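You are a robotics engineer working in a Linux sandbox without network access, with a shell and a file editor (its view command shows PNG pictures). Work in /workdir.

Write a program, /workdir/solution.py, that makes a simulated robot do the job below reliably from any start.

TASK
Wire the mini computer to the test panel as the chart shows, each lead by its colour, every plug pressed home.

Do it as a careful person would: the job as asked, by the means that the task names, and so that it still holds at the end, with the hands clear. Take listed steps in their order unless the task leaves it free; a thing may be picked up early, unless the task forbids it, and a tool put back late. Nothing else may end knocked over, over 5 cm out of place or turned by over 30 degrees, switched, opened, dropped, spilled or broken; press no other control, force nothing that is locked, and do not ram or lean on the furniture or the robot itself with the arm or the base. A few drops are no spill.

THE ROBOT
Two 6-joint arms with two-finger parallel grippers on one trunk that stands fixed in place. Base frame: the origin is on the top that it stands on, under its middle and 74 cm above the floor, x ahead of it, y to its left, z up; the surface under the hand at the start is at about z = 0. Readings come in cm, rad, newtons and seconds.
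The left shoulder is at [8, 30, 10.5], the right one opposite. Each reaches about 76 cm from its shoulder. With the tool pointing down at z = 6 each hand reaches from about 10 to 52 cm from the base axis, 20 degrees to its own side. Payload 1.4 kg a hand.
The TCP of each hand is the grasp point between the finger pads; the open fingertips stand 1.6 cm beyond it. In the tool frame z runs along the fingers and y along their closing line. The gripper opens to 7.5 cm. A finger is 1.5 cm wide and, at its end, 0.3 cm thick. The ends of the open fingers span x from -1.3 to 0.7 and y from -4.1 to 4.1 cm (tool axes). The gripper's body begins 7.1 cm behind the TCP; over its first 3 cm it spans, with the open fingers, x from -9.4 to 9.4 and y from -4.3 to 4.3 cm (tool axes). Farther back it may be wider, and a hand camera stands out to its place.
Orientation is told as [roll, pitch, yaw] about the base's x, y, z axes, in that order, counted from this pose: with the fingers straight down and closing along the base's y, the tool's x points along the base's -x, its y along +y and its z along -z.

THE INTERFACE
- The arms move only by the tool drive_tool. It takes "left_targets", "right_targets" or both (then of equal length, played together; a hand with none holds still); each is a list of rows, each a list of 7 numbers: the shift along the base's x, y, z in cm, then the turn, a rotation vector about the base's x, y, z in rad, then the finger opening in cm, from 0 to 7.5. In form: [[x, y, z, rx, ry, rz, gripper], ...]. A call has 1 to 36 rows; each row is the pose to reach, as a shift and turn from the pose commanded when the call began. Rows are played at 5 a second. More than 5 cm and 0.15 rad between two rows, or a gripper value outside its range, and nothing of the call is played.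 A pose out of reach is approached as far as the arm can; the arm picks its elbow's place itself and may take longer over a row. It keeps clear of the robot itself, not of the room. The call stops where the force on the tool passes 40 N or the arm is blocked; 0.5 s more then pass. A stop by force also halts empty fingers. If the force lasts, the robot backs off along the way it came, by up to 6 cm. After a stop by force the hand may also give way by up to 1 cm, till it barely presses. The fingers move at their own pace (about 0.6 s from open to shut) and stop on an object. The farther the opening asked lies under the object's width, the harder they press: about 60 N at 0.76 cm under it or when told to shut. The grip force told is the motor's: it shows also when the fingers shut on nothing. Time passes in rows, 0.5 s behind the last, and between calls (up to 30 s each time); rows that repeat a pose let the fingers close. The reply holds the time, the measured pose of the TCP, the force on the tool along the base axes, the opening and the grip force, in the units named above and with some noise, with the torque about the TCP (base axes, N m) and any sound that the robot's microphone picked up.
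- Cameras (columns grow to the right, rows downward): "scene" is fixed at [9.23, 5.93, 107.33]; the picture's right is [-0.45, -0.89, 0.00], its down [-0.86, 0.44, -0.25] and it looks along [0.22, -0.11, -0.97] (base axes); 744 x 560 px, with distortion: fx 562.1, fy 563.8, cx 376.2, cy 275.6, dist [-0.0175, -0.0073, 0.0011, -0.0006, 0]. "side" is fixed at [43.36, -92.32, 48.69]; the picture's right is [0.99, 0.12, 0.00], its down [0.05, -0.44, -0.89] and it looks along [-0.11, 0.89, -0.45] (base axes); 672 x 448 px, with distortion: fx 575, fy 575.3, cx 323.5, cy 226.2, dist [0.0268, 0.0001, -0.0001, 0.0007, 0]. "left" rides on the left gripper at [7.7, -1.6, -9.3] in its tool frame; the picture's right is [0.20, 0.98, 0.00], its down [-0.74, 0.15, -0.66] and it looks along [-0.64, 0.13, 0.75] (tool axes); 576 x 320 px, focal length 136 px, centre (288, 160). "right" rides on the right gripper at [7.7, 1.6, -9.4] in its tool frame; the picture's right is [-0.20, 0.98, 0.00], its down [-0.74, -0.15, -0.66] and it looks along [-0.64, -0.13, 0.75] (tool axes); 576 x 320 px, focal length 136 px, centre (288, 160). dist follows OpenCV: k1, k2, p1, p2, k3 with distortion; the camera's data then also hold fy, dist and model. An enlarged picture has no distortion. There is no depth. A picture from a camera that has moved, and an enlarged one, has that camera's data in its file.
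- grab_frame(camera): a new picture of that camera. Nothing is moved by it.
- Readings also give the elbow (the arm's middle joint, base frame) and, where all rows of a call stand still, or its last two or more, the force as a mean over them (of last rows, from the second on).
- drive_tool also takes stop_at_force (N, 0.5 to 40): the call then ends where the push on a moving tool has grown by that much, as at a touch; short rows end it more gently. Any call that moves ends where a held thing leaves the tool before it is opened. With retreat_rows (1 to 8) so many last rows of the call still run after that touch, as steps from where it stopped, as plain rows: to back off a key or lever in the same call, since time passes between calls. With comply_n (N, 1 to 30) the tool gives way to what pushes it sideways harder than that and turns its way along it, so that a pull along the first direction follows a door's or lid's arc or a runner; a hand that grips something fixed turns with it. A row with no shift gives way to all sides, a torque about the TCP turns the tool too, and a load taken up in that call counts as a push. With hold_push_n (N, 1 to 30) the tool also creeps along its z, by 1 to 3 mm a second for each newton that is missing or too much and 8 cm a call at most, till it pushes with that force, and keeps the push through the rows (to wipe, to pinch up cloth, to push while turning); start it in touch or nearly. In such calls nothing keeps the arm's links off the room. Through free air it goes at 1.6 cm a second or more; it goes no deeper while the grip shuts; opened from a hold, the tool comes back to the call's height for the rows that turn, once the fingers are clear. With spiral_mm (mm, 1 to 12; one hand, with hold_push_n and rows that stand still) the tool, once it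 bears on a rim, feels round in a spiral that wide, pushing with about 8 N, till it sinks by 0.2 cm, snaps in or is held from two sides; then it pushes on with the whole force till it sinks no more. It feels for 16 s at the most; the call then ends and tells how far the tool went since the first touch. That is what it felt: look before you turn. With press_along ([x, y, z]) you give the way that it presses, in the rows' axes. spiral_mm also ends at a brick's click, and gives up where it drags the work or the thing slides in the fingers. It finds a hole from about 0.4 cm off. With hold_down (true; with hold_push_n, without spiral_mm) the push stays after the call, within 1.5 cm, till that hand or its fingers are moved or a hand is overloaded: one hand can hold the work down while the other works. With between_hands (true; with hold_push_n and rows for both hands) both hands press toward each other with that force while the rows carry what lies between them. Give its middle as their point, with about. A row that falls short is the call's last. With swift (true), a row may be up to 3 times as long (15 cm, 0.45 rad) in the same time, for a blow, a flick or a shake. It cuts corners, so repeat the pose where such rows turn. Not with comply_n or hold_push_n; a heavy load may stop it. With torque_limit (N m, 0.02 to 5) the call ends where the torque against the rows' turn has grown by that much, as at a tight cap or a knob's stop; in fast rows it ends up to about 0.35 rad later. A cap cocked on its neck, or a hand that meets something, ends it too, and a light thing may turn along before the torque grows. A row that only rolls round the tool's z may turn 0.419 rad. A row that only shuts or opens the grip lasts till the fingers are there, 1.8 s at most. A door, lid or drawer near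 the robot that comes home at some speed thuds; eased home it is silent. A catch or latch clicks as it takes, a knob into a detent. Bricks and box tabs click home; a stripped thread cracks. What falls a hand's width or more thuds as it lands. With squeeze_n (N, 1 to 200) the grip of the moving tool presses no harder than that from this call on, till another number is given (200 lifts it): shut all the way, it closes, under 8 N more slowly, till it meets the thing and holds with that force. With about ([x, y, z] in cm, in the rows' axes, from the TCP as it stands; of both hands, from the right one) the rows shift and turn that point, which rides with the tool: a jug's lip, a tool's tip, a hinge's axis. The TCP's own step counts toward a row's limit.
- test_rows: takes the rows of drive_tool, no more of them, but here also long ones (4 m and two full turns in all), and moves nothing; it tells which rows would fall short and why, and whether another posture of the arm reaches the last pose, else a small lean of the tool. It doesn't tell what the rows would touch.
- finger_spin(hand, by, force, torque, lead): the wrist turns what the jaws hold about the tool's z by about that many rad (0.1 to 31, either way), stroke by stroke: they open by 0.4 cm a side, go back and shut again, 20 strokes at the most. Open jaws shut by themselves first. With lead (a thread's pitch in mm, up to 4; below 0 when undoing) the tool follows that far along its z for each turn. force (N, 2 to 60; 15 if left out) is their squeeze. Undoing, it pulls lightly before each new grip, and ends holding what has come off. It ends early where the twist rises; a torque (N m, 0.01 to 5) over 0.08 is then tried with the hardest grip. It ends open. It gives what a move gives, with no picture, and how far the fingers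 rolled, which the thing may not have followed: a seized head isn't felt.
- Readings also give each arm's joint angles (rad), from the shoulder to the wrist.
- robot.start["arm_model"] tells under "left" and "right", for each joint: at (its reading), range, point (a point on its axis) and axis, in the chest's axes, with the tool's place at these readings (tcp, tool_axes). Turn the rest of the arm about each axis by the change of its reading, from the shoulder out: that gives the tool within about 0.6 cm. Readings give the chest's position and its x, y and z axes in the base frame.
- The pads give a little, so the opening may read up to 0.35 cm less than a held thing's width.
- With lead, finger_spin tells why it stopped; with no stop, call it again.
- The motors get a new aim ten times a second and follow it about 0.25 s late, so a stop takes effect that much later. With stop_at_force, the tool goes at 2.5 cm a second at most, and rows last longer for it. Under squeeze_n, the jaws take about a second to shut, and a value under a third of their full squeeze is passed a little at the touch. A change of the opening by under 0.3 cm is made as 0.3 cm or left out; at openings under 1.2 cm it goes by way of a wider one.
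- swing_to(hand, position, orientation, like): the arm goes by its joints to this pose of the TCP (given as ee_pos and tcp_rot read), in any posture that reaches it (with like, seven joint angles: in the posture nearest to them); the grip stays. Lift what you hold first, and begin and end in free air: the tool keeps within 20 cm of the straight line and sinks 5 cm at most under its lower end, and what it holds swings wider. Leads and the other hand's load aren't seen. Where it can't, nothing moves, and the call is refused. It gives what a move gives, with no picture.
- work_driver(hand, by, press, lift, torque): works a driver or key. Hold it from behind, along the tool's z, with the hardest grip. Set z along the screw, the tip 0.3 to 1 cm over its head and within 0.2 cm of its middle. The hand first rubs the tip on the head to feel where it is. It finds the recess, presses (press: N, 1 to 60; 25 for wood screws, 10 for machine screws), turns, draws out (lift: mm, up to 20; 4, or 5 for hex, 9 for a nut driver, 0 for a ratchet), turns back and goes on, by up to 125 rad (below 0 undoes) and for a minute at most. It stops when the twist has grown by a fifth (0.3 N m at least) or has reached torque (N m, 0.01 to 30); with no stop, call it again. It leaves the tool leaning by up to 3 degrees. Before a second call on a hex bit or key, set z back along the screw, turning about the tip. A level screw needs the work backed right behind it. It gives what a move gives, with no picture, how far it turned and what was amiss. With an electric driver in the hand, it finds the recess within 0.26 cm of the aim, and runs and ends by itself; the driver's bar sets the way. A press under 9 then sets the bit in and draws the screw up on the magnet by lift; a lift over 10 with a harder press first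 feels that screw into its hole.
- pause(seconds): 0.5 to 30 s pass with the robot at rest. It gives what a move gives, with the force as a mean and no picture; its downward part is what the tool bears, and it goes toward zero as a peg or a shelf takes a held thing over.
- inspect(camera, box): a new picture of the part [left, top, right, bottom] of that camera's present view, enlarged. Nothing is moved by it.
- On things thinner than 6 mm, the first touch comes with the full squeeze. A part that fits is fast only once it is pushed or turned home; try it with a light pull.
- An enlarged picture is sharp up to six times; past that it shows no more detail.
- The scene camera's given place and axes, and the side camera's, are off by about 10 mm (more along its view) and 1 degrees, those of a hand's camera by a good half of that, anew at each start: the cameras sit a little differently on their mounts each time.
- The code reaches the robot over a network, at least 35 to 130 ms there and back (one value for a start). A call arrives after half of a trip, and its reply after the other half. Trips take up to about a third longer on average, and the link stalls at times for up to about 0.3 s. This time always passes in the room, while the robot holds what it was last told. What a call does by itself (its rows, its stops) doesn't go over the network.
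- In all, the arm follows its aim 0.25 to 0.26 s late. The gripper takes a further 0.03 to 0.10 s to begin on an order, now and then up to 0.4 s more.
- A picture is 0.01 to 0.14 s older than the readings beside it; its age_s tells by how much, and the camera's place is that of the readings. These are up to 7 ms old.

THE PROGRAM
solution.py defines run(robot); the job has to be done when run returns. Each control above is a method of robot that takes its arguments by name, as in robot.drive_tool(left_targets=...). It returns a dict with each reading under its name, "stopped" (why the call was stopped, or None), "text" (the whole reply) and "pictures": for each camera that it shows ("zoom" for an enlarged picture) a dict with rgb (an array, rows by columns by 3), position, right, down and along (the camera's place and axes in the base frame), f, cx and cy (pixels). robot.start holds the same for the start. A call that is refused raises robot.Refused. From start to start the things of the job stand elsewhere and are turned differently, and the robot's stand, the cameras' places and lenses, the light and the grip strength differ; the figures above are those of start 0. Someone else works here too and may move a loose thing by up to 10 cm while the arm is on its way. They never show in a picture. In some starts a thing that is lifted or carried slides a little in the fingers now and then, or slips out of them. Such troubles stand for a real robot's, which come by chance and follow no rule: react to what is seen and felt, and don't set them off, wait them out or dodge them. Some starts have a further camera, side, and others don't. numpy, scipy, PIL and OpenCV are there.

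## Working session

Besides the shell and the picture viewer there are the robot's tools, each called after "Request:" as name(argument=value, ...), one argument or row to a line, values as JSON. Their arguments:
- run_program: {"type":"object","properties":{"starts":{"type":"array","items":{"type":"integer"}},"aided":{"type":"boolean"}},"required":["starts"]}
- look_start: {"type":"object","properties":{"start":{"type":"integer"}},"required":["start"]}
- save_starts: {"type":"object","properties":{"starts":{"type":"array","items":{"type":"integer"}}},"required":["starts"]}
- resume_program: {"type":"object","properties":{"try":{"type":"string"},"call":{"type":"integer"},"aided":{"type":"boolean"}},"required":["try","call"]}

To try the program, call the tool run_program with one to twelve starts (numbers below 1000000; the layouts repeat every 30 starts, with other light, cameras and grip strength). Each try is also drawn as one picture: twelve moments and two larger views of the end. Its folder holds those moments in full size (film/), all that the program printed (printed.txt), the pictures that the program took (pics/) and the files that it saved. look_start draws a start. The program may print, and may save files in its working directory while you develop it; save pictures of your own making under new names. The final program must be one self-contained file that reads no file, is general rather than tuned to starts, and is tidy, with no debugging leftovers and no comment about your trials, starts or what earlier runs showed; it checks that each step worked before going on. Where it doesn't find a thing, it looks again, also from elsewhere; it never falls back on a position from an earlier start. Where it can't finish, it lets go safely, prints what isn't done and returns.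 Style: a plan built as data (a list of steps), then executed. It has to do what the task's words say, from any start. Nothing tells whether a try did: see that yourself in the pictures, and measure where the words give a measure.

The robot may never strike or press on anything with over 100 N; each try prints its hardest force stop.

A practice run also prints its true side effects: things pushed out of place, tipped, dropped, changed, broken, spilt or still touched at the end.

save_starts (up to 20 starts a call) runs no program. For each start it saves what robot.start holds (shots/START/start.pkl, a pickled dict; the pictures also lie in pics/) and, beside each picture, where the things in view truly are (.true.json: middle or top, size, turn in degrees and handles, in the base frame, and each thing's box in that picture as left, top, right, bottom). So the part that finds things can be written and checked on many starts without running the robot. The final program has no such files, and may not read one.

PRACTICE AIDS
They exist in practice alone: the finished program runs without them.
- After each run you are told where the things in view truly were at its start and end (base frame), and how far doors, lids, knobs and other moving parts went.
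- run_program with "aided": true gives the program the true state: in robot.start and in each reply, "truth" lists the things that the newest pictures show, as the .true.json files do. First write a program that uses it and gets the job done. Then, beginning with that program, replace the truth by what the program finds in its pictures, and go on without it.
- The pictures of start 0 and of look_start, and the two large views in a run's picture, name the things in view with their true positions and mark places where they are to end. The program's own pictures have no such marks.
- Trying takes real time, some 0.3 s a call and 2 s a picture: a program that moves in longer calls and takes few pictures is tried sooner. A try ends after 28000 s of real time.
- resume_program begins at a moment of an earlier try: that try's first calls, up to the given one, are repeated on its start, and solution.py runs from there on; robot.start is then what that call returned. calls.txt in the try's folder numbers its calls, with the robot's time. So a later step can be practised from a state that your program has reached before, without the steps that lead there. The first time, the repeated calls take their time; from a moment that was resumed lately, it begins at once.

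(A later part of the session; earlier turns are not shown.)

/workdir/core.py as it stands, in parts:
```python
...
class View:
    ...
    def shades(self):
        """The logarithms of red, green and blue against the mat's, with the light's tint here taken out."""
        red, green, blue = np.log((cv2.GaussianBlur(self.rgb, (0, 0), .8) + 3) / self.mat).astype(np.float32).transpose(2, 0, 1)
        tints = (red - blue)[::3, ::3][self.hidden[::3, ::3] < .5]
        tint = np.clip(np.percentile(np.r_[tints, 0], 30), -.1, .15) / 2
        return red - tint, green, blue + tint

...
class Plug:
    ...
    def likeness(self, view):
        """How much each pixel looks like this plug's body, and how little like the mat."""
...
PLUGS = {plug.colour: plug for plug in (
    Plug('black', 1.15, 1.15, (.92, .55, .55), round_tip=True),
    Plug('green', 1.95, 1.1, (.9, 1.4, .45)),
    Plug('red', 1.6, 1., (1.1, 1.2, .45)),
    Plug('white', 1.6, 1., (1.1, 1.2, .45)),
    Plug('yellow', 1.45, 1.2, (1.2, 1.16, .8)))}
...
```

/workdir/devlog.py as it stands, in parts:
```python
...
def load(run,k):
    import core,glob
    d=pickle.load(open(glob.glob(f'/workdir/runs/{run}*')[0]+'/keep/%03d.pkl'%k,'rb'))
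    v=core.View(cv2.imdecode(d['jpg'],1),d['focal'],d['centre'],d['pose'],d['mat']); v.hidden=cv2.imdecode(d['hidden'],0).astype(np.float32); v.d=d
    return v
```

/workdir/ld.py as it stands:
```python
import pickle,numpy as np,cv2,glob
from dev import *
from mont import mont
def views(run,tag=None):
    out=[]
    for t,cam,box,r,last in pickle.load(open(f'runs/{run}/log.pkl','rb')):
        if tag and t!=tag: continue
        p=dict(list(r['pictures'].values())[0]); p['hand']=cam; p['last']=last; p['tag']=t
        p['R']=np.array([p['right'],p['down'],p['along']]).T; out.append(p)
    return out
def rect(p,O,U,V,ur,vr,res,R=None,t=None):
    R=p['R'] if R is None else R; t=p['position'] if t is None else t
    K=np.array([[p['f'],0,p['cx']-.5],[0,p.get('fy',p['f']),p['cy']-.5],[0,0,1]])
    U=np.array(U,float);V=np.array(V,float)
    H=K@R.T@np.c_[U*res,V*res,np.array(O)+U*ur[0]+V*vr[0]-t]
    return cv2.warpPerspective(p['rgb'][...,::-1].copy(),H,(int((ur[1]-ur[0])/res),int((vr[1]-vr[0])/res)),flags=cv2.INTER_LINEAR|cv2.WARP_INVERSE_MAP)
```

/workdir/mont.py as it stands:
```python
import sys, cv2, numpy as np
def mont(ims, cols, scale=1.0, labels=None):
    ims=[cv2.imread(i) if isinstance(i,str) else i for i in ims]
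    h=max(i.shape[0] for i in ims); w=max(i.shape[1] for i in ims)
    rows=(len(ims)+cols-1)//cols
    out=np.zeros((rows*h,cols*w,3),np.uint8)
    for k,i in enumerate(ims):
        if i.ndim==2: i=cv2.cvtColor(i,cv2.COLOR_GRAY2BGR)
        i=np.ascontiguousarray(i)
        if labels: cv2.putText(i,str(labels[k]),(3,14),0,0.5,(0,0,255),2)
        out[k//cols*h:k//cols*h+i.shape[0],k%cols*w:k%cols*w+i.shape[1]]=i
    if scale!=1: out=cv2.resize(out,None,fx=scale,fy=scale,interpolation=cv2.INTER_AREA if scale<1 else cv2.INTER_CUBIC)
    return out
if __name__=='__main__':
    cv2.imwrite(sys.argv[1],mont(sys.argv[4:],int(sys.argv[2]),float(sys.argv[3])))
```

```bash
cd /workdir; cat dev.py build.py devlog.py lg.sh nt.sh; ./lg.sh 020 170 | head -220
```

```text
import numpy as np, pickle, os, time
from scipy.spatial.transform import Rotation as Rot
R0=np.diag([-1.,1,-1])
def rpy(r,p,y): return Rot.from_euler('xyz',[r,p,y]).as_matrix()@R0
def pose(rep,h): return np.array(rep[h+'_ee_pos'],float), rpy(*rep[h+'_tcp_rot'])
def rv(R): return Rot.from_matrix(R).as_rotvec()
def rm(v): return Rot.from_rotvec(v).as_matrix()
class Dev:
    def __init__(s,robot):
        s.r=robot; s.last=robot.start; s.cmd={h:pose(robot.start,h) for h in('left','right')}; s.g={'left':7.5,'right':7.5}; s.log=[]
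    def move(s,goals,step=3.,hold=1,**kw):
        n=1
        for h,(p,R,g) in goals.items():
            n=max(n,int(np.ceil(np.linalg.norm(p-s.cmd[h][0])/step)),int(np.ceil(np.linalg.norm(rv(R@s.cmd[h][1].T))/0.12)))
        args={}
        for h,(p,R,g) in goals.items():
            d=np.array(p)-s.cmd[h][0]; w=rv(R@s.cmd[h][1].T)
            args[h+'_targets']=[[*map(float,d*min(1,k/n)),*map(float,w*min(1,k/n)),g] for k in range(1,n+1+hold)]
            s.cmd[h]=(np.array(p,float),R)
        s.last=s.r.drive_tool(**args,**kw)
        for h in goals:
            p,R=pose(s.last,h)
            print(h,'t',s.last['t'],'cmd',np.round(s.cmd[h][0],2),'err',np.round(p-s.cmd[h][0],2),np.round(np.degrees(rv(R@s.cmd[h][1].T)),1),'F',s.last[h+'_force'],'gap',s.last[h+'_finger_gap'],s.last['stopped'])
        return s.last
    def snap(s,cam,box=None,tag=''):
        r=s.r.grab_frame(camera=cam) if box is None else s.r.inspect(camera=cam,box=[int(b) for b in box])
        s.log.append((tag,cam,box,r,s.last)); return r
    def save(s,name='log.pkl'): pickle.dump(s.log,open(name,'wb'))
IDX=[0,1,3,4,5,6]
def skew(a): return np.array([[0,-a[2],a[1]],[a[2],0,-a[0]],[-a[1],a[0],0]])
class Kin:
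    def __init__(s,start,h):
        m=start['arm_model'][h]; c=np.array(start['chest position'])
        s.at=np.array(m['at'])[IDX]; s.lim=np.array(m['range'])[IDX]; s.pt=np.array(m['point'])[IDX]+c
        s.ax=np.array(m['axis'])[IDX]; s.ax/=np.linalg.norm(s.ax,axis=1)[:,None]; s.tcp=np.array(m['tcp'])+c
        u,_,v=np.linalg.svd(np.array(m['tool_axes']).T); s.R=u@v
        s.K=[skew(a) for a in s.ax]
    def fk(s,q,jac=False):
        R=np.eye(3); t=np.zeros(3); P=[];Ax=[]
        for i in range(6):
            P.append(R@s.pt[i]+t); Ax.append(R@s.ax[i])
            a=q[i]-s.at[i]; K=s.K[i]; Ri=np.eye(3)+np.sin(a)*K+(1-np.cos(a))*K@K
            t=t+R@(s.pt[i]-Ri@s.pt[i]); R=R@Ri
        p=R@s.tcp+t
        if not jac: return p,R@s.R
        Ax=np.array(Ax); return p,R@s.R,np.vstack([np.cross(Ax,p-np.array(P)).T,Ax.T])
    def ik(s,p,R,q,lim=True):
        q=np.array(q,float); W=np.array([1,1,1,20,20,20.])
        for i in range(60):
            pp,RR,J=s.fk(q,True); e=np.r_[p-pp,rv(R@RR.T)]*W
            if np.linalg.norm(e)<1e-4: break
            J=J*W[:,None]; d=np.linalg.solve(J.T@J+0.05*np.eye(6),J.T@e); d*=min(1,0.4/np.abs(d).max())
            q=q+d
            if lim: q=np.clip(q,s.lim[:,0],s.lim[:,1])
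        return q,np.linalg.norm(e)
def joints(rep,h): return np.array(rep[h+'_joint angles'])[IDX]
BAND=np.array([9,20,-20,16,14,13])*1e-3
class Dev2(Dev):
    def __init__(s,robot):
        super().__init__(robot); s.K={h:Kin(robot.start,h) for h in('left','right')}; s.rec=[]
    def q(s,h): return s.K[h].ik(*pose(s.last,h),joints(s.last,h),lim=False)[0]
    def jrows(s,h,qs,g,**kw):
        rows=[]
        for q in qs:
            p,R=s.K[h].fk(q); rows.append([*map(float,p-s.cmd[h][0]),*map(float,rv(R@s.cmd[h][1].T)),g])
        s.cmd[h]=(p,R); s.last=s.r.drive_tool(**{h+'_targets':rows},**kw)
        if s.last['stopped']: print('STOP',s.last['stopped'])
        s.rec.append(dict(h=h,t=s.last['t'],qs=qs,q=s.q(h),J=s.K[h].fk(s.q(h),True)[2],F=np.r_[s.last[h+'_force'],s.last[h+'_torque']]))
    def settle(s,h,p,R,g):
        q=s.K[h].ik(np.array(p,float),R,s.q(h))[0]
        s.jrows(h,[q+BAND*(2.3-1.5*k/12)*(-1)**k for k in range(13)]+[q],g); s.show(h,'settle')
    def show(s,h,tag):
        p,R=pose(s.last,h); print(tag,h,'t',s.last['t'],'at',np.round(p,2),'err',np.round(p-s.cmd[h][0],2),np.round(np.degrees(rv(R@s.cmd[h][1].T)),1),'F',s.last[h+'_force'],'gap',s.last[h+'_finger_gap'],s.last[h+'_gripper_force'])
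    def look(s,h,P,zoom,tag=''):
        c=s.cam(h); v=np.array([c['right'],c['down'],c['along']])@(np.array(P)-c['position']); u=c['f']*v[:2]/v[2]+[288,160]
        w,hh=288/zoom,160/zoom; u=np.clip(u,[w,hh],[576-w,320-hh])
        return s.snap(h,[u[0]-w,u[1]-hh,u[0]+w,u[1]+hh],tag)
    def cam(s,h):
        p0,Ra=pose(s.r.start,h); c=s.r.start['pictures'][h]; p,R=pose(s.last,h); D=R@Ra.T
        return dict(position=D@(c['position']-p0)+p,right=D@c['right'],down=D@c['down'],along=D@c['along'],f=c['f'])
def Rz(a): return rm([0,0,a])
import glob,sys,re
src=''.join(open(f).read() for f in sorted(glob.glob('/workdir/src/*.py')))
open('/workdir/core.py','w').write(src.replace('import cv2\n','import cv2\nfrom devlog import LOG, NOTE, KEEP, TRUTH, begin  #dev\n',1))
final=''.join(l for l in src.splitlines(True) if not l.rstrip().endswith('#dev'))
final=re.sub(r'\n\n\n(?=    )','\n\n',final); final=re.sub(r'\n{4,}','\n\n\n',final)
open('/workdir/final.py','w').write(final)
import numpy as np, cv2, os, pickle, time
np.set_printoptions(precision=2,suppress=True,linewidth=220)
S=dict(n=0,k=0,on=False,out=None,notes=[])
def begin():
    S.update(on=True,out=open('out.txt','w'),n=0,k=0); os.makedirs('notes',exist_ok=True); os.makedirs('keep',exist_ok=True)
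def LOG(*a):
    if S['out']: print(*[round(float(x),3) if isinstance(x,(float,np.floating)) else x for x in a],file=S['out'],flush=True)
def NOTE(tag,view,px):
    im=view.rgb[...,::-1].clip(0,255).astype(np.uint8).copy()
    for p in px:
        if 0<=p[0]<view.width-1 and 0<=p[1]<view.height-1: im[int(round(p[1])),int(round(p[0]))]=(255,0,255)
    cv2.putText(im,'%d %s'%(S['n'],tag),(3,14),0,.5,(0,255,255),1)
    if S['on']: cv2.imwrite('notes/%03d.jpg'%S['n'],im,[1,92]); LOG('  note',S['n'],tag,'keep',S['k']-1)
    else: S['notes'].append(im)
    S['n']+=1
def KEEP(arm,view):
    if not S['on']: return
    r={k:v for k,v in arm.reply.items() if k not in('pictures','arm_model')}
    pickle.dump(dict(jpg=cv2.imencode('.png',view.rgb.astype(np.uint8))[1],focal=view.focal,centre=view.centre,pose=view.pose,mat=view.mat,hidden=cv2.imencode('.png',view.hidden.astype(np.uint8))[1],name=arm.name,in_camera=arm.in_camera,tool=arm.pose,gap=arm.gap,reply=r),open('keep/%03d.pkl'%S['k'],'wb')); S['k']+=1
def TRUTH(arm,colour=None): return [t for t in arm.reply.get('truth',[]) if 'plug' in t['name'] and (colour is None or colour in t['name'])]
def load(run,k):
    import core,glob
    d=pickle.load(open(glob.glob(f'/workdir/runs/{run}*')[0]+'/keep/%03d.pkl'%k,'rb'))
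    v=core.View(cv2.imdecode(d['jpg'],1),d['focal'],d['centre'],d['pose'],d['mat']); v.hidden=cv2.imdecode(d['hidden'],0).astype(np.float32); v.d=d
    return v
#!/bin/bash
grep -vE "^  (play|note)" runs/$1*/out.txt | cut -c1-${2:-170}
#!/bin/bash
# nt.sh run cols scale n1 n2 ...
r=$(ls -d /workdir/runs/$1*|head -1); c=$2; s=$3; shift 3; f=""
for n in "$@"; do f="$f $r/notes/$(printf %03d $n).jpg"; done
python3 /workdir/mont.py /workdir/v/a.png $c $s $f
fingers 0.826 [112.32 137.31 147.6 ]
face 21 [40.77 15.78  4.34  0.02 -0.01  0.02] [40.66 15.56  4.55  0.    0.    0.02]
fingers 0.873 [128.01 142.11 148.43]
face 31 [ 40.86 -29.35   4.68   0.05  -0.03  -0.  ] [ 40.54 -29.93   4.55   0.     0.    -0.  ]
survey 3 [('black', 0.62, [27.5, 20.7], 89), ('green', 0.8, [33.6, 28.7], 83), ('red', 0.82, [14.1, 25.2], 89), ('white', 0.81, [28.9, 31.0], 89), ('yellow', 0.82, [21.6,
ORDER ('white', 'green', 'black', 'yellow', 'red')
BEGIN left white 41.3
lying 0.834 [29.16 30.96  0.65] [ 1.59 -0.63 93.29]
lying 0.701 [29.1  30.88  0.6 ] [ 1.94 -1.45 93.06]
grip -0.12 [-0.01  0.    0.02  0.   -0.11  0.  ]
skew 0
held 0.697 [ 0.12  0.02 -0.1   0.4  -0.46  0.57]
sight 9
sight 12
tip [-0.97  0.16 -0.15  0.33  0.22  0.02]
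tip [-0.84  0.   -0.07  0.05  0.15 -0.  ]
tip [-0.01 -0.07 -0.05 -0.05  0.2  -0.23]
tip [-0.   -0.11 -0.06 -0.05  0.2  -0.23]
tip [ 0.93 -0.18 -0.04 -0.32 -1.44  0.24]
tip [ 0.93 -0.18 -0.04 -0.32 -1.44  0.24]
DONE white USB B
BEGIN left green 83.3
lying 0.86 [33.78 28.66  0.77] [-0.51  0.47 86.24]
lying 0.762 [33.77 28.68  0.58] [ 1.14 -1.06 86.16]
grip -0.06 [-0.04  0.    0.01  0.    0.25  0.  ]
skew 0
held 0.852 [-0.02  0.01  0.    0.77 -0.52  0.55]
sight 10
sight 8
tip [-0.85  0.08 -0.03 -0.08  0.36  0.13]
tip [-0.22  0.14 -0.21  0.24  0.85  0.15]
sight 7
tip [-0.91 -0.06  0.01 -0.09  0.1  -0.02]
tip [-0.19  0.02  0.02  0.12  0.63 -0.13]
tip [-0.19 -0.01  0.02  0.22  0.63 -0.13]
tip [ 0.76 -0.    0.06  0.   -1.07  0.43]
tip [ 0.76 -0.    0.06  0.   -1.07  0.43]
DONE green VIDEO
BEGIN left black 124.5
lying 0.824 [27.66 21.01  0.48] [-5.28 -0.03 88.78]
lying 0.529 [28.16 22.44 -0.32] [-1.52 -4.39 90.23]
grip -0.04 [-0.55  0.    1.05  0.    0.87  0.  ]
skew -0.3
held 0.223 [-0.61 -0.06  0.37  0.54  0.06 -3.51]
sight 10
sight 8
tip [-0.53  0.    0.04 -0.41 -0.72 -0.03]
tip [ 0.14 -0.01  0.03 -0.2  -0.43  0.09]
tip [ 0.67 -0.17  0.28 -0.48 -1.65  0.04]
tip [ 1.17 -0.29  0.54 -0.8  -2.87  0.13]
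held 0.173 [-0.07 -0.02 -0.09  0.22  0.5  -0.63]
sight 9
tip [ 1.03 -0.35  0.47 -0.58 -2.43 -0.53]
DONE black POWER
BEGIN left yellow 159.8
lying 0.899 [21.9  23.01  0.74] [ 0.91 -1.57 90.82]
lying 0.901 [21.8  22.99  0.79] [ 0.43 -1.53 90.77]
grip -0.12 [ 0.1   0.    0.06  0.   -0.53  0.  ]
skew -0.45
held 0.889 [ 0.2   0.01 -0.    0.83 -2.97  0.46]
sight 10
sight 9
tip [-0.73  0.13  0.05 -0.28 -0.62 -0.19]
tip [-0.79  0.08  0.04  0.01 -0.11 -0.04]
tip [ 0.    0.02  0.01 -0.09  0.01 -0.08]
tip [ 0.14  0.05 -0.01 -0.3  -0.16  0.05]
tip [ 1.09 -0.11  0.01 -0.8  -1.75  0.63]
tip [ 1.09 -0.11  0.01 -0.8  -1.75  0.63]
DONE yellow LAN
BEGIN left red 198.1
SHIFT red
survey 2 [('red', 0.84, [14.2, 25.2], 89)]
pinch 3 8.264 [-0.25  3.14  0.  ]
bed [23.98 21.56  0.5 ] 48.701 5.557
cord 0.959 [15.59 18.77  0.  ] 99.74
cord 0.97 [15.53 18.76  0.  ] 99.74
cord grip 0.22 0.351
laid 0.22
BEGIN left red 219.5
survey 2 [('red', 0.84, [23.0, 21.7], 53)]
lying 0.904 [23.73 21.82  0.5 ] [ 0.45 -0.93 53.48]
lying 0.903 [23.74 21.77  0.54] [ 1.66 -0.73 53.67]
grip -0.12 [-0.04  0.    0.08  0.   -0.55  0.  ]
skew 0
held 0.832 [-0.01  0.02 -0.05  0.07 -0.54  0.46]
sight 9
sight 10
tip [-0.9  -0.11 -0.12 -0.36 -0.29 -0.38]
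tip [ 0.06 -0.08 -0.04 -0.27  0.22 -0.1 ]
tip [ 0.09 -0.17 -0.08 -0.28  0.16 -0.22]
tip [ 1.05 -0.1  -0.06 -0.39 -1.54  0.38]
tip [ 1.05 -0.1  -0.06 -0.39 -1.54  0.38]
DONE red USB A
survey 2 [('black', 0.72, [34.6, -34.4], -75), ('green', 0.73, [26.5, -34.8], -96), ('red', 0.8, [18.7, -38.5], -90), ('white', 0.6, [38.1, -32.2], -96), ('yellow', 0.75,
CLEAR white
survey 5 [('white', 0.63, [37.8, -32.2], -90)]
pinch 3 3.497 [ 0.    3.14 -0.18]
bed [ 32.16 -26.2    0.5 ] -77.349 2.741
cord 0.867 [ 37.94 -25.54   0.  ] -85.416
cord 0.781 [ 37.84 -25.55   0.  ] -81.406
cord grip 0.22 0.018
laid 0.22
survey 2 [('black', 0.72, [34.4, -34.2], -81), ('green', 0.73, [26.7, -34.5], -96), ('red', 0.8, [18.7, -38.5], -90), ('white', 0.78, [35.6, -27.7], -51), ('yellow', 0.75
ORDER ('black', 'white', 'green', 'red', 'yellow')
BEGIN right black 308.2
lying 0.808 [ 34.42 -34.12   0.54] [  2.3    4.27 -78.7 ]
lying 0.761 [ 34.39 -34.21   0.7 ] [  0.89   4.67 -78.91]
grip -0.08 [ 0.04  0.    0.04  0.   -0.54  0.  ]
skew 0
held 0.289 [ 0.34  0.05 -0.09 -0.36 -1.81  1.07]
sight 9
sight 7
tip [-0.8  -0.2  -0.13 -0.24 -0.06 -0.13]
tip [-0.77  0.04  0.04  0.02 -0.19  0.05]
tip [-0.21 -0.01  0.09  0.04  0.33  0.13]
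tip [-0.2   0.11  0.1   0.2   0.27  0.32]
tip [ 0.74 -0.01  0.18  0.32 -1.29 -0.01]
tip [ 0.74 -0.01  0.18  0.32 -1.29 -0.01]
DONE black SUPPLY
BEGIN right white 348.2
lying 0.825 [ 35.6  -27.89   0.53] [  1.47   5.01 -50.96]
lying 0.764 [ 35.67 -28.12   0.5 ] [  0.94   4.39 -50.62]
grip -0.12 [-0.02  0.   -0.01  0.   -0.04  0.  ]
skew 0
held 0.68 [ 0.25 -0.02 -0.05 -0.08 -1.59 -0.45]
sight 16
sight 23
tip [-0.66  0.15 -0.01  1.07 -0.47  0.15]
tip [-0.72  0.05  0.02  0.25 -0.15  0.15]
tip [ 0.01 -0.02  0.02  0.1   0.2   0.12]
tip [ 0.16  0.02  0.02  0.21 -0.08  0.35]
tip [ 1.06  0.09  0.08  0.14 -1.68  0.39]
tip [ 1.06  0.09  0.08  0.14 -1.68  0.39]
DONE white KEYS
BEGIN right green 384.1
lying 0.765 [ 26.54 -35.05   0.29] [ -0.07   2.63 -94.15]
lying 0.656 [ 26.54 -35.26   0.33] [  0.23   2.34 -93.49]
grip -0.06 [-0.06  0.    0.16  0.   -0.39  0.  ]
skew 0
held 0.93 [ 0.01 -0.    0.06  0.31  0.31 -0.82]
sight 15
sight 15
tip [-0.72 -0.18 -0.01  0.68 -0.63  0.35]
tip [-0.71 -0.    0.05  0.03 -0.3   0.36]
tip [-0.23 -0.08 -0.11 -0.12  0.43 -0.09]
tip [-0.09 -0.08  0.05  0.07  0.02 -0.14]
tip [ 0.71 -0.02  0.14  0.55 -1.37 -0.56]
tip [ 0.71 -0.02  0.14  0.55 -1.37 -0.56]
DONE green SCREEN
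BEGIN right red 422.7
SHIFT red
survey 2 [('red', 0.8, [18.7, -38.5], -90)]
pinch 2 3.516 [ 0.    0.   -0.34]
bed [ 27.66 -38.5    0.5 ] -77.349 3.623
cord 0.934 [ 18.36 -32.83   0.  ] -85.416
cord 0.991 [ 18.26 -32.84   0.  ] -85.416
cord grip 0.0 0.322
cord grip 0.0 0.022
SETBACK red DISK the fingers did not close on the cord alone
BEGIN right red 447.3
SHIFT red
survey 2 [('red', 0.82, [17.7, -38.2], -75)]
pinch 14 3.201 [-0.25  3.14  0.  ]
bed [ 31.22 -32.79   0.5 ] -34.377 5.727
cord 0.883 [ 15.58 -20.56   0.  ] -110.523
cord 0.688 [ 15.71 -20.6    0.  ] -110.523
cord grip 0.0 1.641
cord grip 0.0 1.241
SETBACK red DISK the fingers did not close on the cord alone
BEGIN right red 468.2
SHIFT red
survey 2 [('red', 0.82, [17.8, -38.2], -75)]
pinch 17 1.843 [0.   3.14 0.  ]
bed [ 31.22 -32.79   0.5 ] -34.377 5.675
cord 0.909 [ 16.76 -17.59   0.  ] -115.68
cord 0.906 [ 16.85 -17.63   0.  ] -115.68
cord grip 0.0 1.19
cord grip 0.0 0.73
SETBACK red DISK the fingers did not close on the cord alone
BEGIN right red 491.2
SHIFT red
survey 2 [('red', 0.81, [17.8, -38.3], -75)]
  test right hand would fall short: row 3, 4, 5 (row 3: joint 4 at its end (1 is at the shoulder); short by 0.9 cm and 0.175 rad; another posture o
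  test right hand would fall short: row 3, 4, 5 (row 3: joint 4 at its end (1 is at the shoulder); short by 1.0 cm and 0.175 rad; another posture o
  test right hand would fall short: row 2, 3, 4 (row 2: joint 4 at its end (1 is at the shoulder); short by 0.4 cm and 0.052 rad; another posture o
  test right hand would fall short: row 2, 3, 4 (row 2: joint 4 at its end (1 is at the shoulder); short by 1.9 cm and 0.244 rad; another posture o
  test right hand would fall short: row 3, 4, 5 (row 3: joint 4 at its end (1 is at the shoulder); short by 1.8 cm and 0.244 rad; another posture o
  test right hand would fall short: row 3, 4 (row 3: joint 4 at its end (1 is at the shoulder); short by 2.1 cm and 0.314 rad; another posture of t
  test right hand would fall short: row 3, 4, 5 (row 3: joint 4 at its end (1 is at the shoulder); short by 1.6 cm and 0.297 rad; another posture o
  test right hand would fall short: row 3, 4, 5 (row 3: joint 4 at its end (1 is at the shoulder); short by 2.3 cm and 0.279 rad; another posture o
  test right hand would fall short: row 3, 4 (row 3: joint 4 at its end (1 is at the shoulder); short by 1.7 cm and 0.209 rad; another posture of t
  test right hand would fall short: row 3, 4, 5 (row 3: joint 4 at its end (1 is at the shoulder); short by 1.7 cm and 0.279 rad; another posture o
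  test right hand would fall short: row 3, 4, 5 (row 3: joint 4 at its end (1 is at the shoulder); short by 2.5 cm and 0.279 rad; another posture o
pinch 19 0.701 [0.   3.14 0.  ]
bed [ 29.98 -36.6    0.5 ] -48.701 4.5
cord 0.908 [ 17.64 -15.83   0.  ] -116.253
cord 0.915 [ 17.8  -15.91   0.  ] -116.253
cord grip 0.0 1.05
cord grip 0.26 0.58
laid 0.26
BEGIN right red 521.8
survey 2 [('red', 0.83, [18.3, -38.4], -111)]
SHIFT red
survey 2 [('red', 0.81, [18.3, -38.5], -111)]
pinch 4 1.117 [ 0.    0.   -0.18]
bed [ 27.66 -38.39   0.5 ] -77.349 3.518
cord 0.921 [ 20.75 -31.23   0.  ] -98.697
cord 0.963 [ 20.62 -31.2    0.  ] -98.697
cord grip 0.0 1.368
cord grip 0.0 0.928
SETBACK red DISK the fingers did not close on the cord alone
BEGIN right red 553.0
SHIFT red
survey 2 [('red', 0.82, [18.2, -38.5], -111)]
pinch 9 1.537 [-0.25  3.14  0.  ]
bed [ 27.66 -38.39   0.5 ] -77.349 3.518
cord 0.894 [ 20.49 -26.16   0.  ] -98.125
cord 0.667 [ 20.55 -26.17   0.  ] -102.135
cord grip 0.0 1.151
cord grip 0.0 0.651
```

```bash
cd /workdir; ls runs/020_start0 | head -30; wc -l runs/020_start0/calls.txt; ls runs/020_start0/pics | wc -l; head -30 runs/020_start0/calls.txt | cut -c1-200; ls -la --time-style=full-iso runs/020_start0 | head -20
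```

```text
calls.txt
film
film.png
keep
notes
out.txt
pics
printed.txt
solution.py
475 runs/020_start0/calls.txt
246
1 4.0 s drive_tool
2 5.4 s drive_tool
3 5.4 s inspect
4 7.2 s drive_tool
5 7.2 s inspect
6 10.8 s drive_tool
7 10.9 s inspect
8 16.1 s drive_tool
9 21.1 s drive_tool
10 22.4 s drive_tool
11 22.5 s inspect
12 24.3 s drive_tool
13 24.3 s inspect
14 27.9 s drive_tool
15 28.0 s inspect
16 32.9 s drive_tool
17 34.5 s drive_tool
18 34.5 s inspect
19 37.7 s drive_tool
20 37.8 s inspect
21 41.3 s drive_tool
22 41.4 s inspect
23 43.4 s test_rows
24 47.4 s drive_tool
25 47.4 s inspect
26 47.7 s test_rows
27 50.8 s drive_tool
28 50.9 s inspect
29 54.0 s drive_tool
30 55.6 s drive_tool
total 1616
drwxr-xr-x  6 agent agent    4096 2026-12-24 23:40:03.104314437 +0000 .
drwxr-xr-x 33 agent agent    4096 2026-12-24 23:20:01.908263772 +0000 ..
-rw-r--r--  1 agent agent   10342 1970-01-01 00:00:00.000000000 +0000 calls.txt
drwxr-xr-x  2 agent agent    4096 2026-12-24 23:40:03.048314434 +0000 film
-rw-r--r--  1 agent agent 1545347 1970-01-01 00:00:00.000000000 +0000 film.png
drwxr-xr-x  2 agent agent    4096 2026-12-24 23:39:37.204313344 +0000 keep
drwxr-xr-x  2 agent agent    4096 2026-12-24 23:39:37.336313350 +0000 notes
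-rw-r--r--  1 agent agent   51716 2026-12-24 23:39:44.416313648 +0000 out.txt
drwxr-xr-x  2 agent agent   12288 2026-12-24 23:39:37.186112223 +0000 pics
-rw-r--r--  1 agent agent       0 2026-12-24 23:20:02.462094996 +0000 printed.txt
-rw-r--r--  1 agent agent      63 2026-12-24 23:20:01.915193785 +0000 solution.py
```

View /workdir/runs/020_start0/film.png

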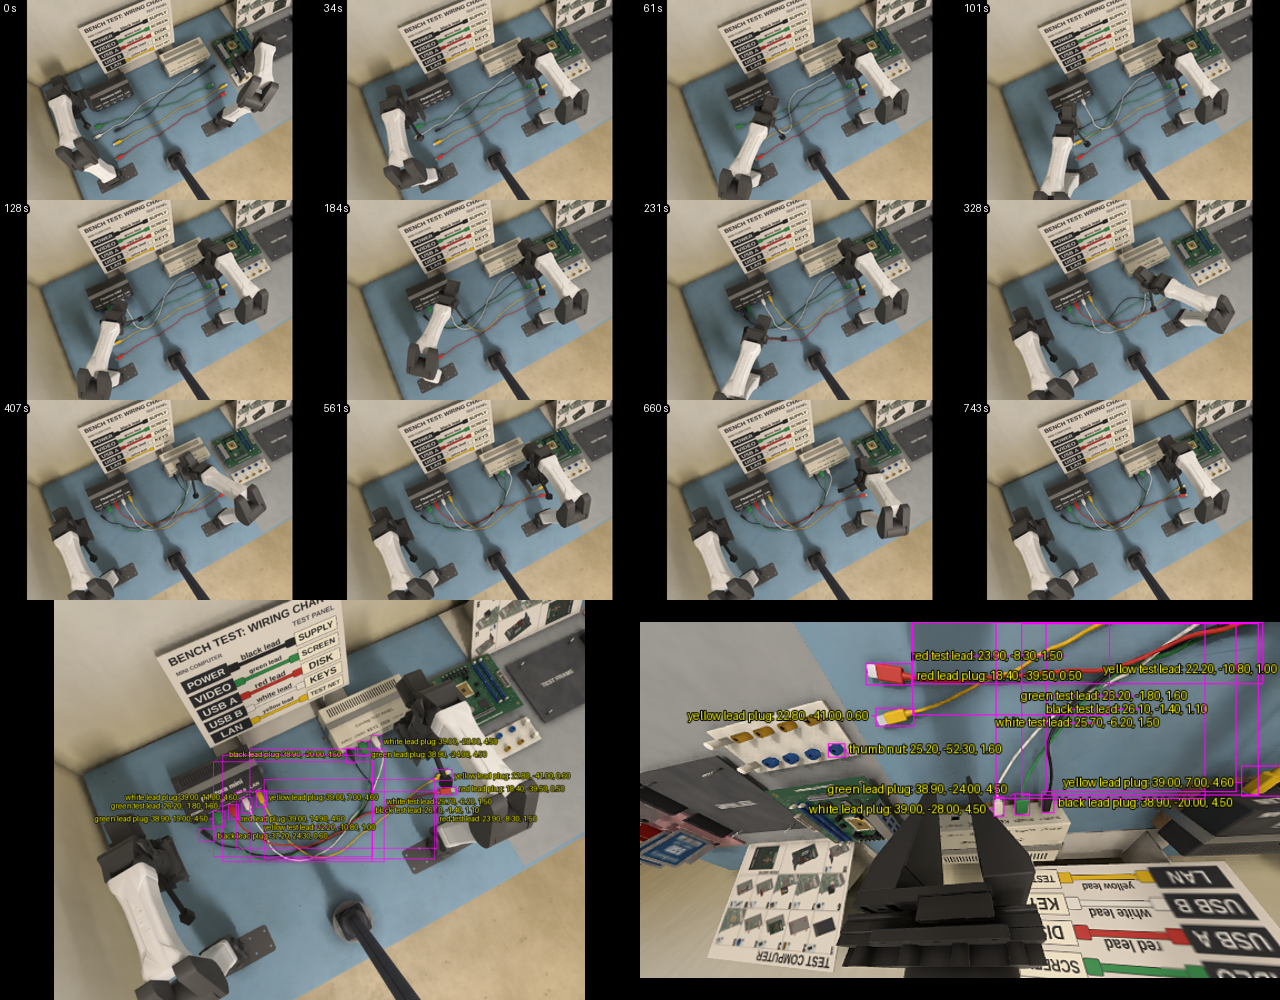

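```bash
cd /workdir; ./lg.sh 020 200 | tail -n +221 | head -90; cat reach.py | head -40; cat lay.py; ls shots | tr '\n' ' '
```

```text
SETBACK red DISK the fingers did not close on the cord alone
BEGIN right red 580.3
SHIFT red
survey 2 [('red', 0.82, [18.3, -38.4], -111)]
pinch 7 0.565 [0.25 0.   0.  ]
bed [ 27.66 -38.29   0.5 ] -77.349 3.518
cord 0.919 [ 20.74 -28.09   0.  ] -98.125
cord 0.938 [ 20.61 -28.07   0.  ] -98.125
cord grip 0.0 1.591
cord grip 0.0 1.111
SETBACK red DISK the fingers did not close on the cord alone
FAILED red DISK
BEGIN right yellow 607.3
lying 0.887 [ 23.08 -40.44   0.58] [  1.41   2.19 -89.79]
lying 0.88 [ 23.08 -40.57   0.64] [  0.85   2.23 -89.67]
grip -1.45 [-0.06  0.    1.91  0.   -0.39  0.  ]
SETBACK yellow TEST NET the fingers did not close on the plug alone
BEGIN right yellow 621.0
survey 1 [('yellow', 0.72, [23.1, -39.6], -90)]
lying 0.874 [ 23.07 -40.44   0.57] [  1.48   2.61 -90.08]
lying 0.895 [ 23.09 -40.56   0.65] [  1.03   1.98 -89.47]
grip -1.45 [-0.12  0.    1.88  0.   -0.2   0.  ]
SETBACK yellow TEST NET the fingers did not close on the plug alone
BEGIN right yellow 640.4
survey 1 [('yellow', 0.71, [23.1, -39.6], -90)]
lying 0.884 [ 23.11 -40.49   0.53] [  2.19   2.38 -90.1 ]
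lying 0.89 [ 23.07 -40.62   0.66] [  0.64   2.07 -89.63]
grip -1.45 [-0.08  0.    1.92  0.   -0.29  0.  ]
SETBACK yellow TEST NET the fingers did not close on the plug alone
BEGIN right yellow 660.2
survey 1 [('yellow', 0.69, [23.1, -39.6], -90)]
lying 0.876 [ 23.08 -40.46   0.53] [  2.2    2.21 -89.97]
lying 0.901 [ 23.07 -40.63   0.65] [  0.84   2.08 -89.65]
grip -1.45 [-0.14  0.    1.85  0.   -0.3   0.  ]
SETBACK yellow TEST NET the fingers did not close on the plug alone
BEGIN right yellow 679.7
survey 1 [('yellow', 0.69, [23.1, -39.6], -90)]
lying 0.885 [ 23.05 -40.46   0.55] [  1.81   2.3  -90.01]
lying 0.904 [ 23.1  -40.58   0.64] [  0.81   2.03 -89.48]
grip -1.45 [-0.14  0.    1.89  0.   -0.25  0.  ]
SETBACK yellow TEST NET the fingers did not close on the plug alone
BEGIN right yellow 699.1
survey 1 [('yellow', 0.69, [23.1, -39.6], -90)]
lying 0.881 [ 23.05 -40.43   0.58] [  2.23   2.18 -90.01]
lying 0.9 [ 23.09 -40.59   0.65] [  0.9    2.12 -89.58]
grip -1.45 [-0.11  0.    1.77  0.   -0.17  0.  ]
SETBACK yellow TEST NET the fingers did not close on the plug alone
BEGIN right yellow 718.5
survey 1 [('yellow', 0.69, [23.1, -39.6], -90)]
lying 0.883 [ 23.04 -40.47   0.53] [  2.15   2.2  -90.06]
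lying 0.896 [ 23.07 -40.59   0.65] [  0.85   2.08 -89.52]
grip -1.45 [-0.11  0.    1.84  0.   -0.24  0.  ]
SETBACK yellow TEST NET the fingers did not close on the plug alone
FAILED yellow TEST NET
from ld import *; import json
st=pickle.load(open('shots/0/start.pkl','rb')); K={h:Kin(st,h) for h in('left','right')}
def feas(h,P,yaw,pit):
    R=rpy(0,-pit,yaw); p=np.array([P[0],P[1],0.1])-R@[.6,0,1.6]
    w=p-R[:,2]*16.5; az=np.arctan2(w[1]-(30 if h=='left' else -30),w[0]-6); q=K[h].at.copy(); q[0]=az*K[h].ax[0,2]; q[5]=0
    q,e=K[h].ik(p,R,q); m=np.minimum(q-K[h].lim[:,0],K[h].lim[:,1]-q)
    return e<.05 and m.min()>.06,q
def plugs(s):
    th={}
    for f in glob.glob(f'shots/{s}/pics/*.true.json'):
        for t in json.load(open(f))['things']:
            if 'plug' in t['name']: th[(t['name'].split()[0],'left' if t['centre'][1]>0 else 'right')]=t
    return th
if __name__=='__main__':
    for h,sg in(('left',1),):
      for name,yaw,pit in (('p25 y90',90,25),('p25 y70',70,25),('p25 y45',45,25),('p0 y90',90,0),('rev p0',-90,0)):
        print(name)
        for y in range(50,5,-4): print('%3d'%y,''.join('#' if feas(h,(x,y*sg),np.radians(yaw*sg),np.radians(pit))[0] else ('o' if feas('right',(x,y),np.radians(yaw),np.radians(pit))[0] else '.') for x in range(10,46,2)))
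    for off in (0,15,25):
        n={'left':0,'right':0}
        for s in range(30):
            for (c,h),t in plugs(s).items():
                yaw=(t['yaw']+90+180)%360-180; yaw-=np.sign(yaw)*off
                n[h]+=feas(h,t['centre'],np.radians(yaw),np.radians(25))[0]
        print(off,n)
from reach import plugs
import numpy as np,cv2
from mont import mont
COL={'black':(0,0,0),'green':(0,160,0),'red':(0,0,230),'white':(255,255,255),'yellow':(0,220,240)}
ims=[]
for s in range(30):
    im=np.full((140,380,3),(190,160,120),np.uint8); P=plugs(s); px=lambda x,y:(int((48-y)*3.7),int((47-x)*3.7))
    cv2.rectangle(im,px(47,26.2),px(40.6,5),(60,60,60),-1); cv2.rectangle(im,px(47,-17),px(40.6,-42.2),(200,215,220),-1)
    for y in(30,-30): cv2.circle(im,px(6,y),20,(30,30,30),-1)
    for c in COL:
        e=[P.get((c,h)) for h in('left','right')]
        if all(e): cv2.line(im,px(*e[0]['centre'][:2]),px(*e[1]['centre'][:2]),COL[c],1,16)
        for t in e:
            if t: a=np.radians(t['yaw']+90); d=np.array([np.cos(a),np.sin(a)])*2.5; q=np.array(t['centre'][:2]); cv2.line(im,px(*(q-d)),px(*(q+d)),COL[c],4)
    ims.append(im)
    near=[(c,h[0],t['centre'][:2]) for (c,h),t in P.items() if t['centre'][0]>36 and(2<t['centre'][1]<30 or -45<t['centre'][1]<-14)]
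    base=[(c,h[0],t['centre'][:2]) for (c,h),t in P.items() if np.hypot(t['centre'][0]-6,abs(t['centre'][1])-30)<11]
    up=[(c,h[0],t['centre'],t['tilt']) for (c,h),t in P.items() if t['centre'][2]>.65]
    print(s,*[f'{c[0]}{h}{x}' for c,h,x in near],'|',*[f'{c[0]}{h}{x}' for c,h,x in base],'|',*[f'{c[0]}{h}{x[2]},{t}' for c,h,x,t in up])
cv2.imwrite('v/a.png',mont(ims,4,1,list(range(30))))
0 1 10 11 12 13 14 15 16 17 18 19 2 20 21 22 23 24 25 26 27 28 29 3 4 5 6 7 8 9 
```

```bash
cd /workdir; grep -nE "note .* plug|held|BEGIN" runs/020*/out.txt | head -75 | cut -c1-70 | paste - - - | column -t -s$'\t' | cut -c1-210; awk '/BEGIN right red 422/,/BEGIN right red 468/' runs/020*/out.txt | grep play | cut -c1-170
```

```text
  play right 6 t 424.5 at [ 33.39 -32.88  13.22] err [ 0.39  0.08  0.22 -0.58 -1.99 -0.69] F [-4.3, 1.1, -2.0] gap 7.47  
  play right 6 t 426.3 at [ 20.94 -32.71  12.27] err [ 0.94  0.25  0.27  0.39 -1.48 -0.45] F [2.6, 0.8, 1.3] gap 7.47  
  play right 16 t 430.8 at [ 20.92 -32.07   6.4 ] err [ 0.53  0.34  0.56 -0.51 -0.1   0.9 ] F [1.4, 0.9, 1.5] gap 1.78  
  play right 13 t 434.0 at [ 19.6  -32.26   3.54] err [ 0.47  0.12  0.17 -1.24 -0.11  0.11] F [-0.9, 0.3, -0.4] gap 1.78  
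  play right 13 t 437.3 at [ 19.14 -32.5    2.  ] err [ 0.8   0.06  0.76 -0.93 -0.81  0.28] F [0.5, -0.7, 6.3] gap 1.78  
  play right 4 t 438.8 at [ 19.16 -32.52   1.92] err [ 0.82  0.04  0.68 -0.94 -0.81  0.17] F [1.4, 0.7, 4.2] gap 0.0  
  play right 4 t 441.2 at [ 19.07 -32.47   2.03] err [ 0.73  0.09  0.79 -0.84 -0.52  0.28] F [0.9, 0.0, 1.1] gap 1.78  
  play right 11 t 444.0 at [ 19.06 -32.53   1.95] err [ 0.72  0.03  1.21 -1.05 -0.83  0.51] F [1.4, -1.0, 11.9] gap 1.78  
  play right 4 t 445.6 at [ 19.03 -32.53   1.62] err [ 0.69  0.03  0.88 -1.01 -0.6   0.68] F [1.2, -0.4, 7.2] gap 0.0  
  play right 4 t 447.3 at [ 18.26 -32.59   1.96] err [-0.08 -0.03  1.22 -1.23  1.33  1.09] F [0.5, -1.2, 8.4] gap 1.78  
  play right 5 t 448.9 at [ 21.99 -32.38   9.77] err [ 0.38 -0.09 -0.16 -1.52  0.11  0.69] F [-1.8, 0.1, -1.9] gap 1.81  
  play right 14 t 452.3 at [ 32.9  -33.03  13.33] err [-0.1  -0.07  0.33 -0.35 -0.4  -1.08] F [-4.2, 0.3, -2.1] gap 7.44  
  play right 6 t 454.1 at [ 20.93 -32.7   12.32] err [ 0.93  0.26  0.32  0.28 -1.77 -0.44] F [2.6, 0.6, 1.0] gap 7.44  
  play right 15 t 458.4 at [ 17.15 -20.56   6.81] err [ 0.35  0.13  0.61  1.64  0.02 -1.1 ] F [0.5, -0.1, 1.5] gap 1.85  
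  play right 14 t 460.1 at [ 16.01 -21.     3.56] err [ 0.42 -0.14  0.28  0.48 -0.05  0.44] F [0.8, 3.0, 0.4] gap 1.85  
  play right 13 t 461.0 at [ 16.1  -20.8    3.37] err [ 0.67 -0.26  2.19  1.59  0.21  0.54] F [1.4, 2.8, 1.3] gap 1.85  
  play right 4 t 462.5 at [ 16.09 -20.78   3.34] err [ 0.66 -0.24  2.16  1.65  0.37  0.39] F [0.3, 1.2, 0.8] gap 0.0  
  play right 4 t 464.1 at [ 16.08 -20.77   3.34] err [ 0.65 -0.23  2.16  1.61  0.27  0.53] F [0.9, 1.2, 0.2] gap 1.81  
  play right 11 t 465.1 at [ 16.09 -20.64   2.96] err [ 0.66 -0.09  2.28  0.82  0.09  0.35] F [0.8, 2.1, 0.6] gap 1.81  
  play right 4 t 466.6 at [ 16.1  -20.62   2.94] err [ 0.67 -0.07  2.26  0.9  -0.    0.48] F [1.2, 1.1, -0.4] gap 0.0  
  play right 4 t 468.2 at [ 16.09 -20.62   2.94] err [ 0.66 -0.07  2.26  0.9  -0.    0.48] F [0.9, 1.3, 0.1] gap 1.81  bash: column: command not found
```

```bash
cd /workdir; grep -E "note .* plug|^held" runs/020*/out.txt | cut -c1-40 | awk '{printf "%s | ", $0} END{print ""}' | cut -c1-2500
```

```text
  note 5 plug white 1.00 keep 9 |   note 6 plug white 0.99 keep 10 |   note 7 plug white 0.70 keep 11 | held 0.697 [ 0.12  0.02 -0.1   0.4  -0.4 |   note 10 plug green 0.88 keep 14 |   note 11 plug green 0.73 keep 15 |   note 12 plug green 0.85 keep 16 | held 0.852 [-0.02  0.01  0.    0.77 -0.5 |   note 16 plug black 0.83 keep 20 |   note 17 plug black 0.54 keep 21 |   note 18 plug black 0.22 keep 22 | held 0.223 [-0.61 -0.06  0.37  0.54  0.0 |   note 21 plug black 0.17 keep 25 | held 0.173 [-0.07 -0.02 -0.09  0.22  0.5 |   note 23 plug yellow 0.95 keep 27 |   note 24 plug yellow 0.90 keep 28 |   note 25 plug yellow 0.89 keep 29 | held 0.889 [ 0.2   0.01 -0.    0.83 -2.9 |   note 35 plug red 0.96 keep 38 |   note 36 plug red 0.93 keep 39 |   note 37 plug red 0.83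 keep 40 | held 0.832 [-0.01  0.02 -0.05  0.07 -0.5 |   note 52 plug black 0.86 keep 54 |   note 53 plug black 0.81 keep 55 |   note 54 plug black 0.29 keep 56 | held 0.289 [ 0.34  0.05 -0.09 -0.36 -1.8 |   note 57 plug white 1.00 keep 59 |   note 58 plug white 0.94 keep 60 |   note 59 plug white 0.68 keep 61 | held 0.68 [ 0.25 -0.02 -0.05 -0.08 -1.59 |   note 62 plug green 0.89 keep 64 |   note 63 plug green 0.73 keep 65 |   note 64 plug green 0.93 keep 66 | held 0.93 [ 0.01 -0.    0.06  0.31  0.31 |   note 104 plug yellow 0.94 keep 99 |   note 105 plug yellow 0.92 keep 100 |   note 107 plug yellow 0.92 keep 102 |   note 108 plug yellow 0.94 keep 103 |   note 110 plug yellow 0.88 keep 105 |   note 111 plug yellow 0.90 keep 106 |   note 113 plug yellow 0.88 keep 108 |   note 114 plug yellow 0.94 keep 109 |   note 116 plug yellow 0.87 keep 111 |   note 117 plug yellow 0.90 keep 112 |   note 119 plug yellow 0.88 keep 114 |   note 120 plug yellow 0.88 keep 115 |   note 122 plug yellow 0.90 keep 117 |   note 123 plug yellow 0.90 keep 118 | 
```

```bash
cd /workdir; ./nt.sh 020 3 0.85 16 17 18 52 53 54 24 25 36 37 11 12
```

```text
(no output)
```

View /workdir/v/a.png

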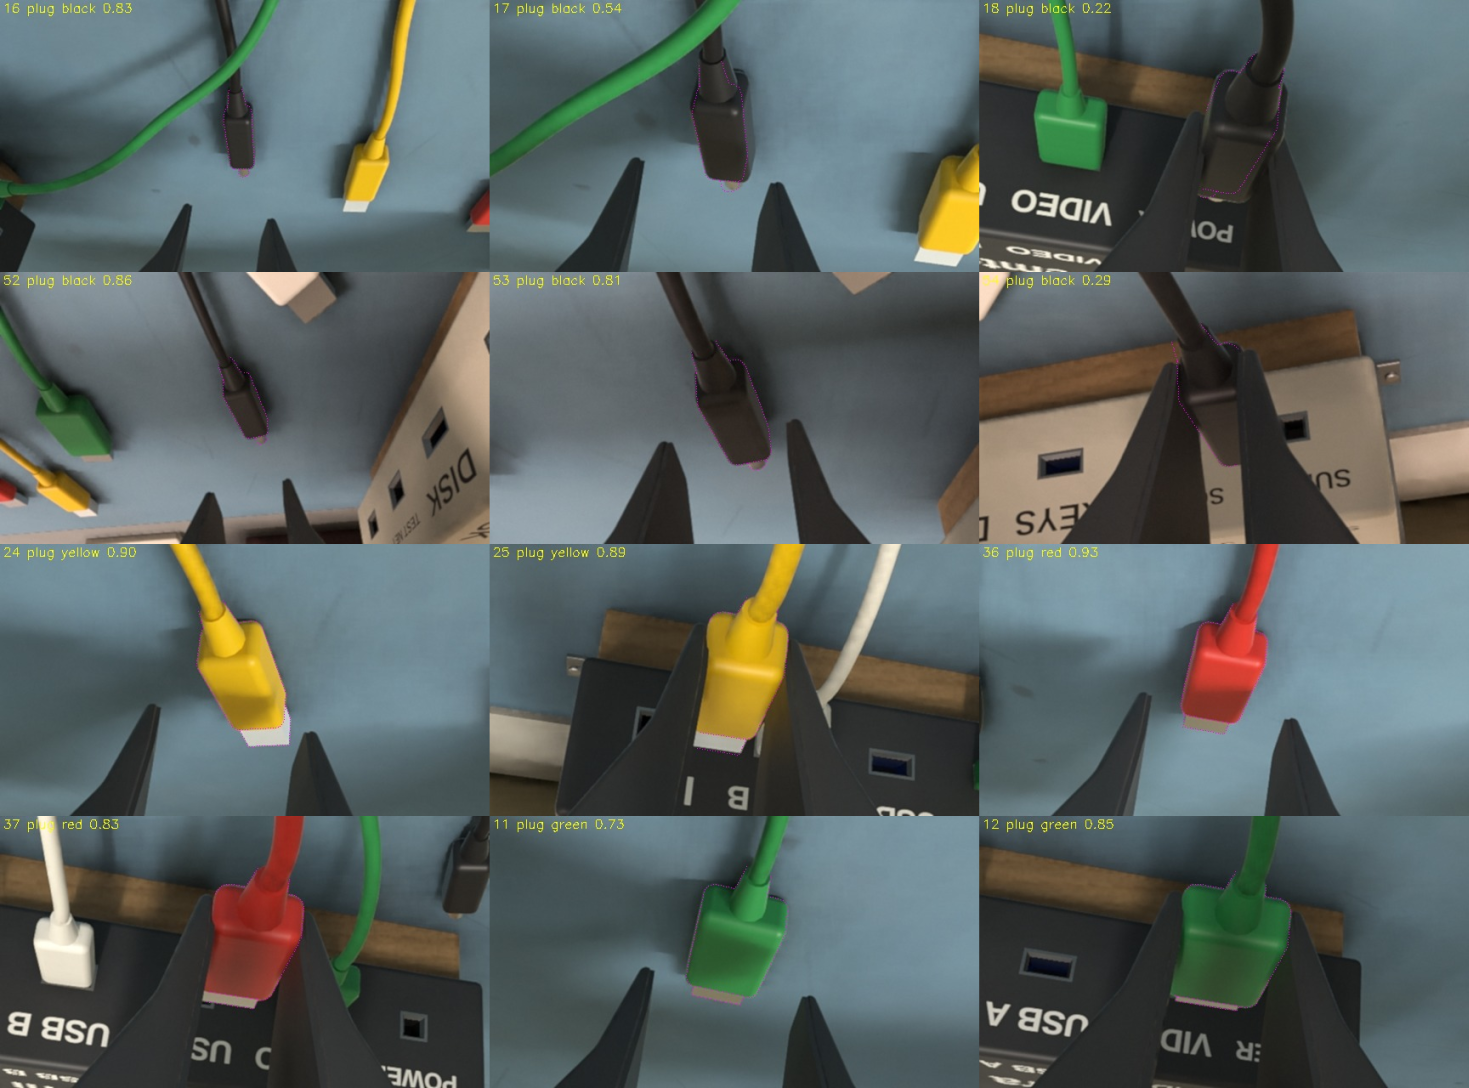

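```bash
cd /workdir; cat lk.py t4.py; python3 - <<'E'
import core,devlog,numpy as np,cv2
from mont import mont
ims=[]
for k in (21,55,20,22):
    v=devlog.load('020',k); r,g,b=v.shades()
    for im in (np.clip((-b)/2.5,0,1),np.clip((r-b+.3)/1.,0,1),core.PLUGS['black'].likeness(v)[0]):
        ims.append(cv2.applyColorMap((im*255).astype(np.uint8),cv2.COLORMAP_JET))
cv2.imwrite('v/a.png',mont(ims,3,.8,list(range(12))))
E
```

```text
import sys,devlog,numpy as np,cv2
from core import *
from mont import mont
ims=[]
for a in sys.argv[2:]:
    r,k=a.split(':'); V=devlog.load(r,int(k)); re,g,b=V.shades(); c=(slice(0,320),slice(140,440))
    cm=lambda a:cv2.applyColorMap(np.clip(a*255,0,255).astype(np.uint8),cv2.COLORMAP_TURBO)[c]
    ims+=[(255*(V.rgb[...,::-1]/255)**.6).astype(np.uint8)[c],cm((re-b+.2)/.8),cm(PLUGS[sys.argv[1]].likeness(V)[0])]
cv2.imwrite('v/a.png',mont(ims,6,1))
import pickle,glob,devlog,numpy as np,cv2
from core import *
from mont import mont
for d in sorted(glob.glob('runs/018*')):
    o=pickle.load(open(d+'/o.pkl','rb'))
    for k,v in o.items():
        if isinstance(k,int):
            V=devlog.load(d[5:],k); V.mat=V.mat-3
            pose,sure=PLUGS[v[0]].refind(V,v[1]); print(d[9:],k,v[0],round(sure,2),apply(inverse(v[1])@pose,MIDDLE)-MIDDLE,Rotation.from_matrix(pose[:3,:3]).as_euler('xyz',True)[:2])
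cv2.imwrite('v/a.png',mont([i[40:280,150:430] for i in devlog.S['notes']],7,1))
```

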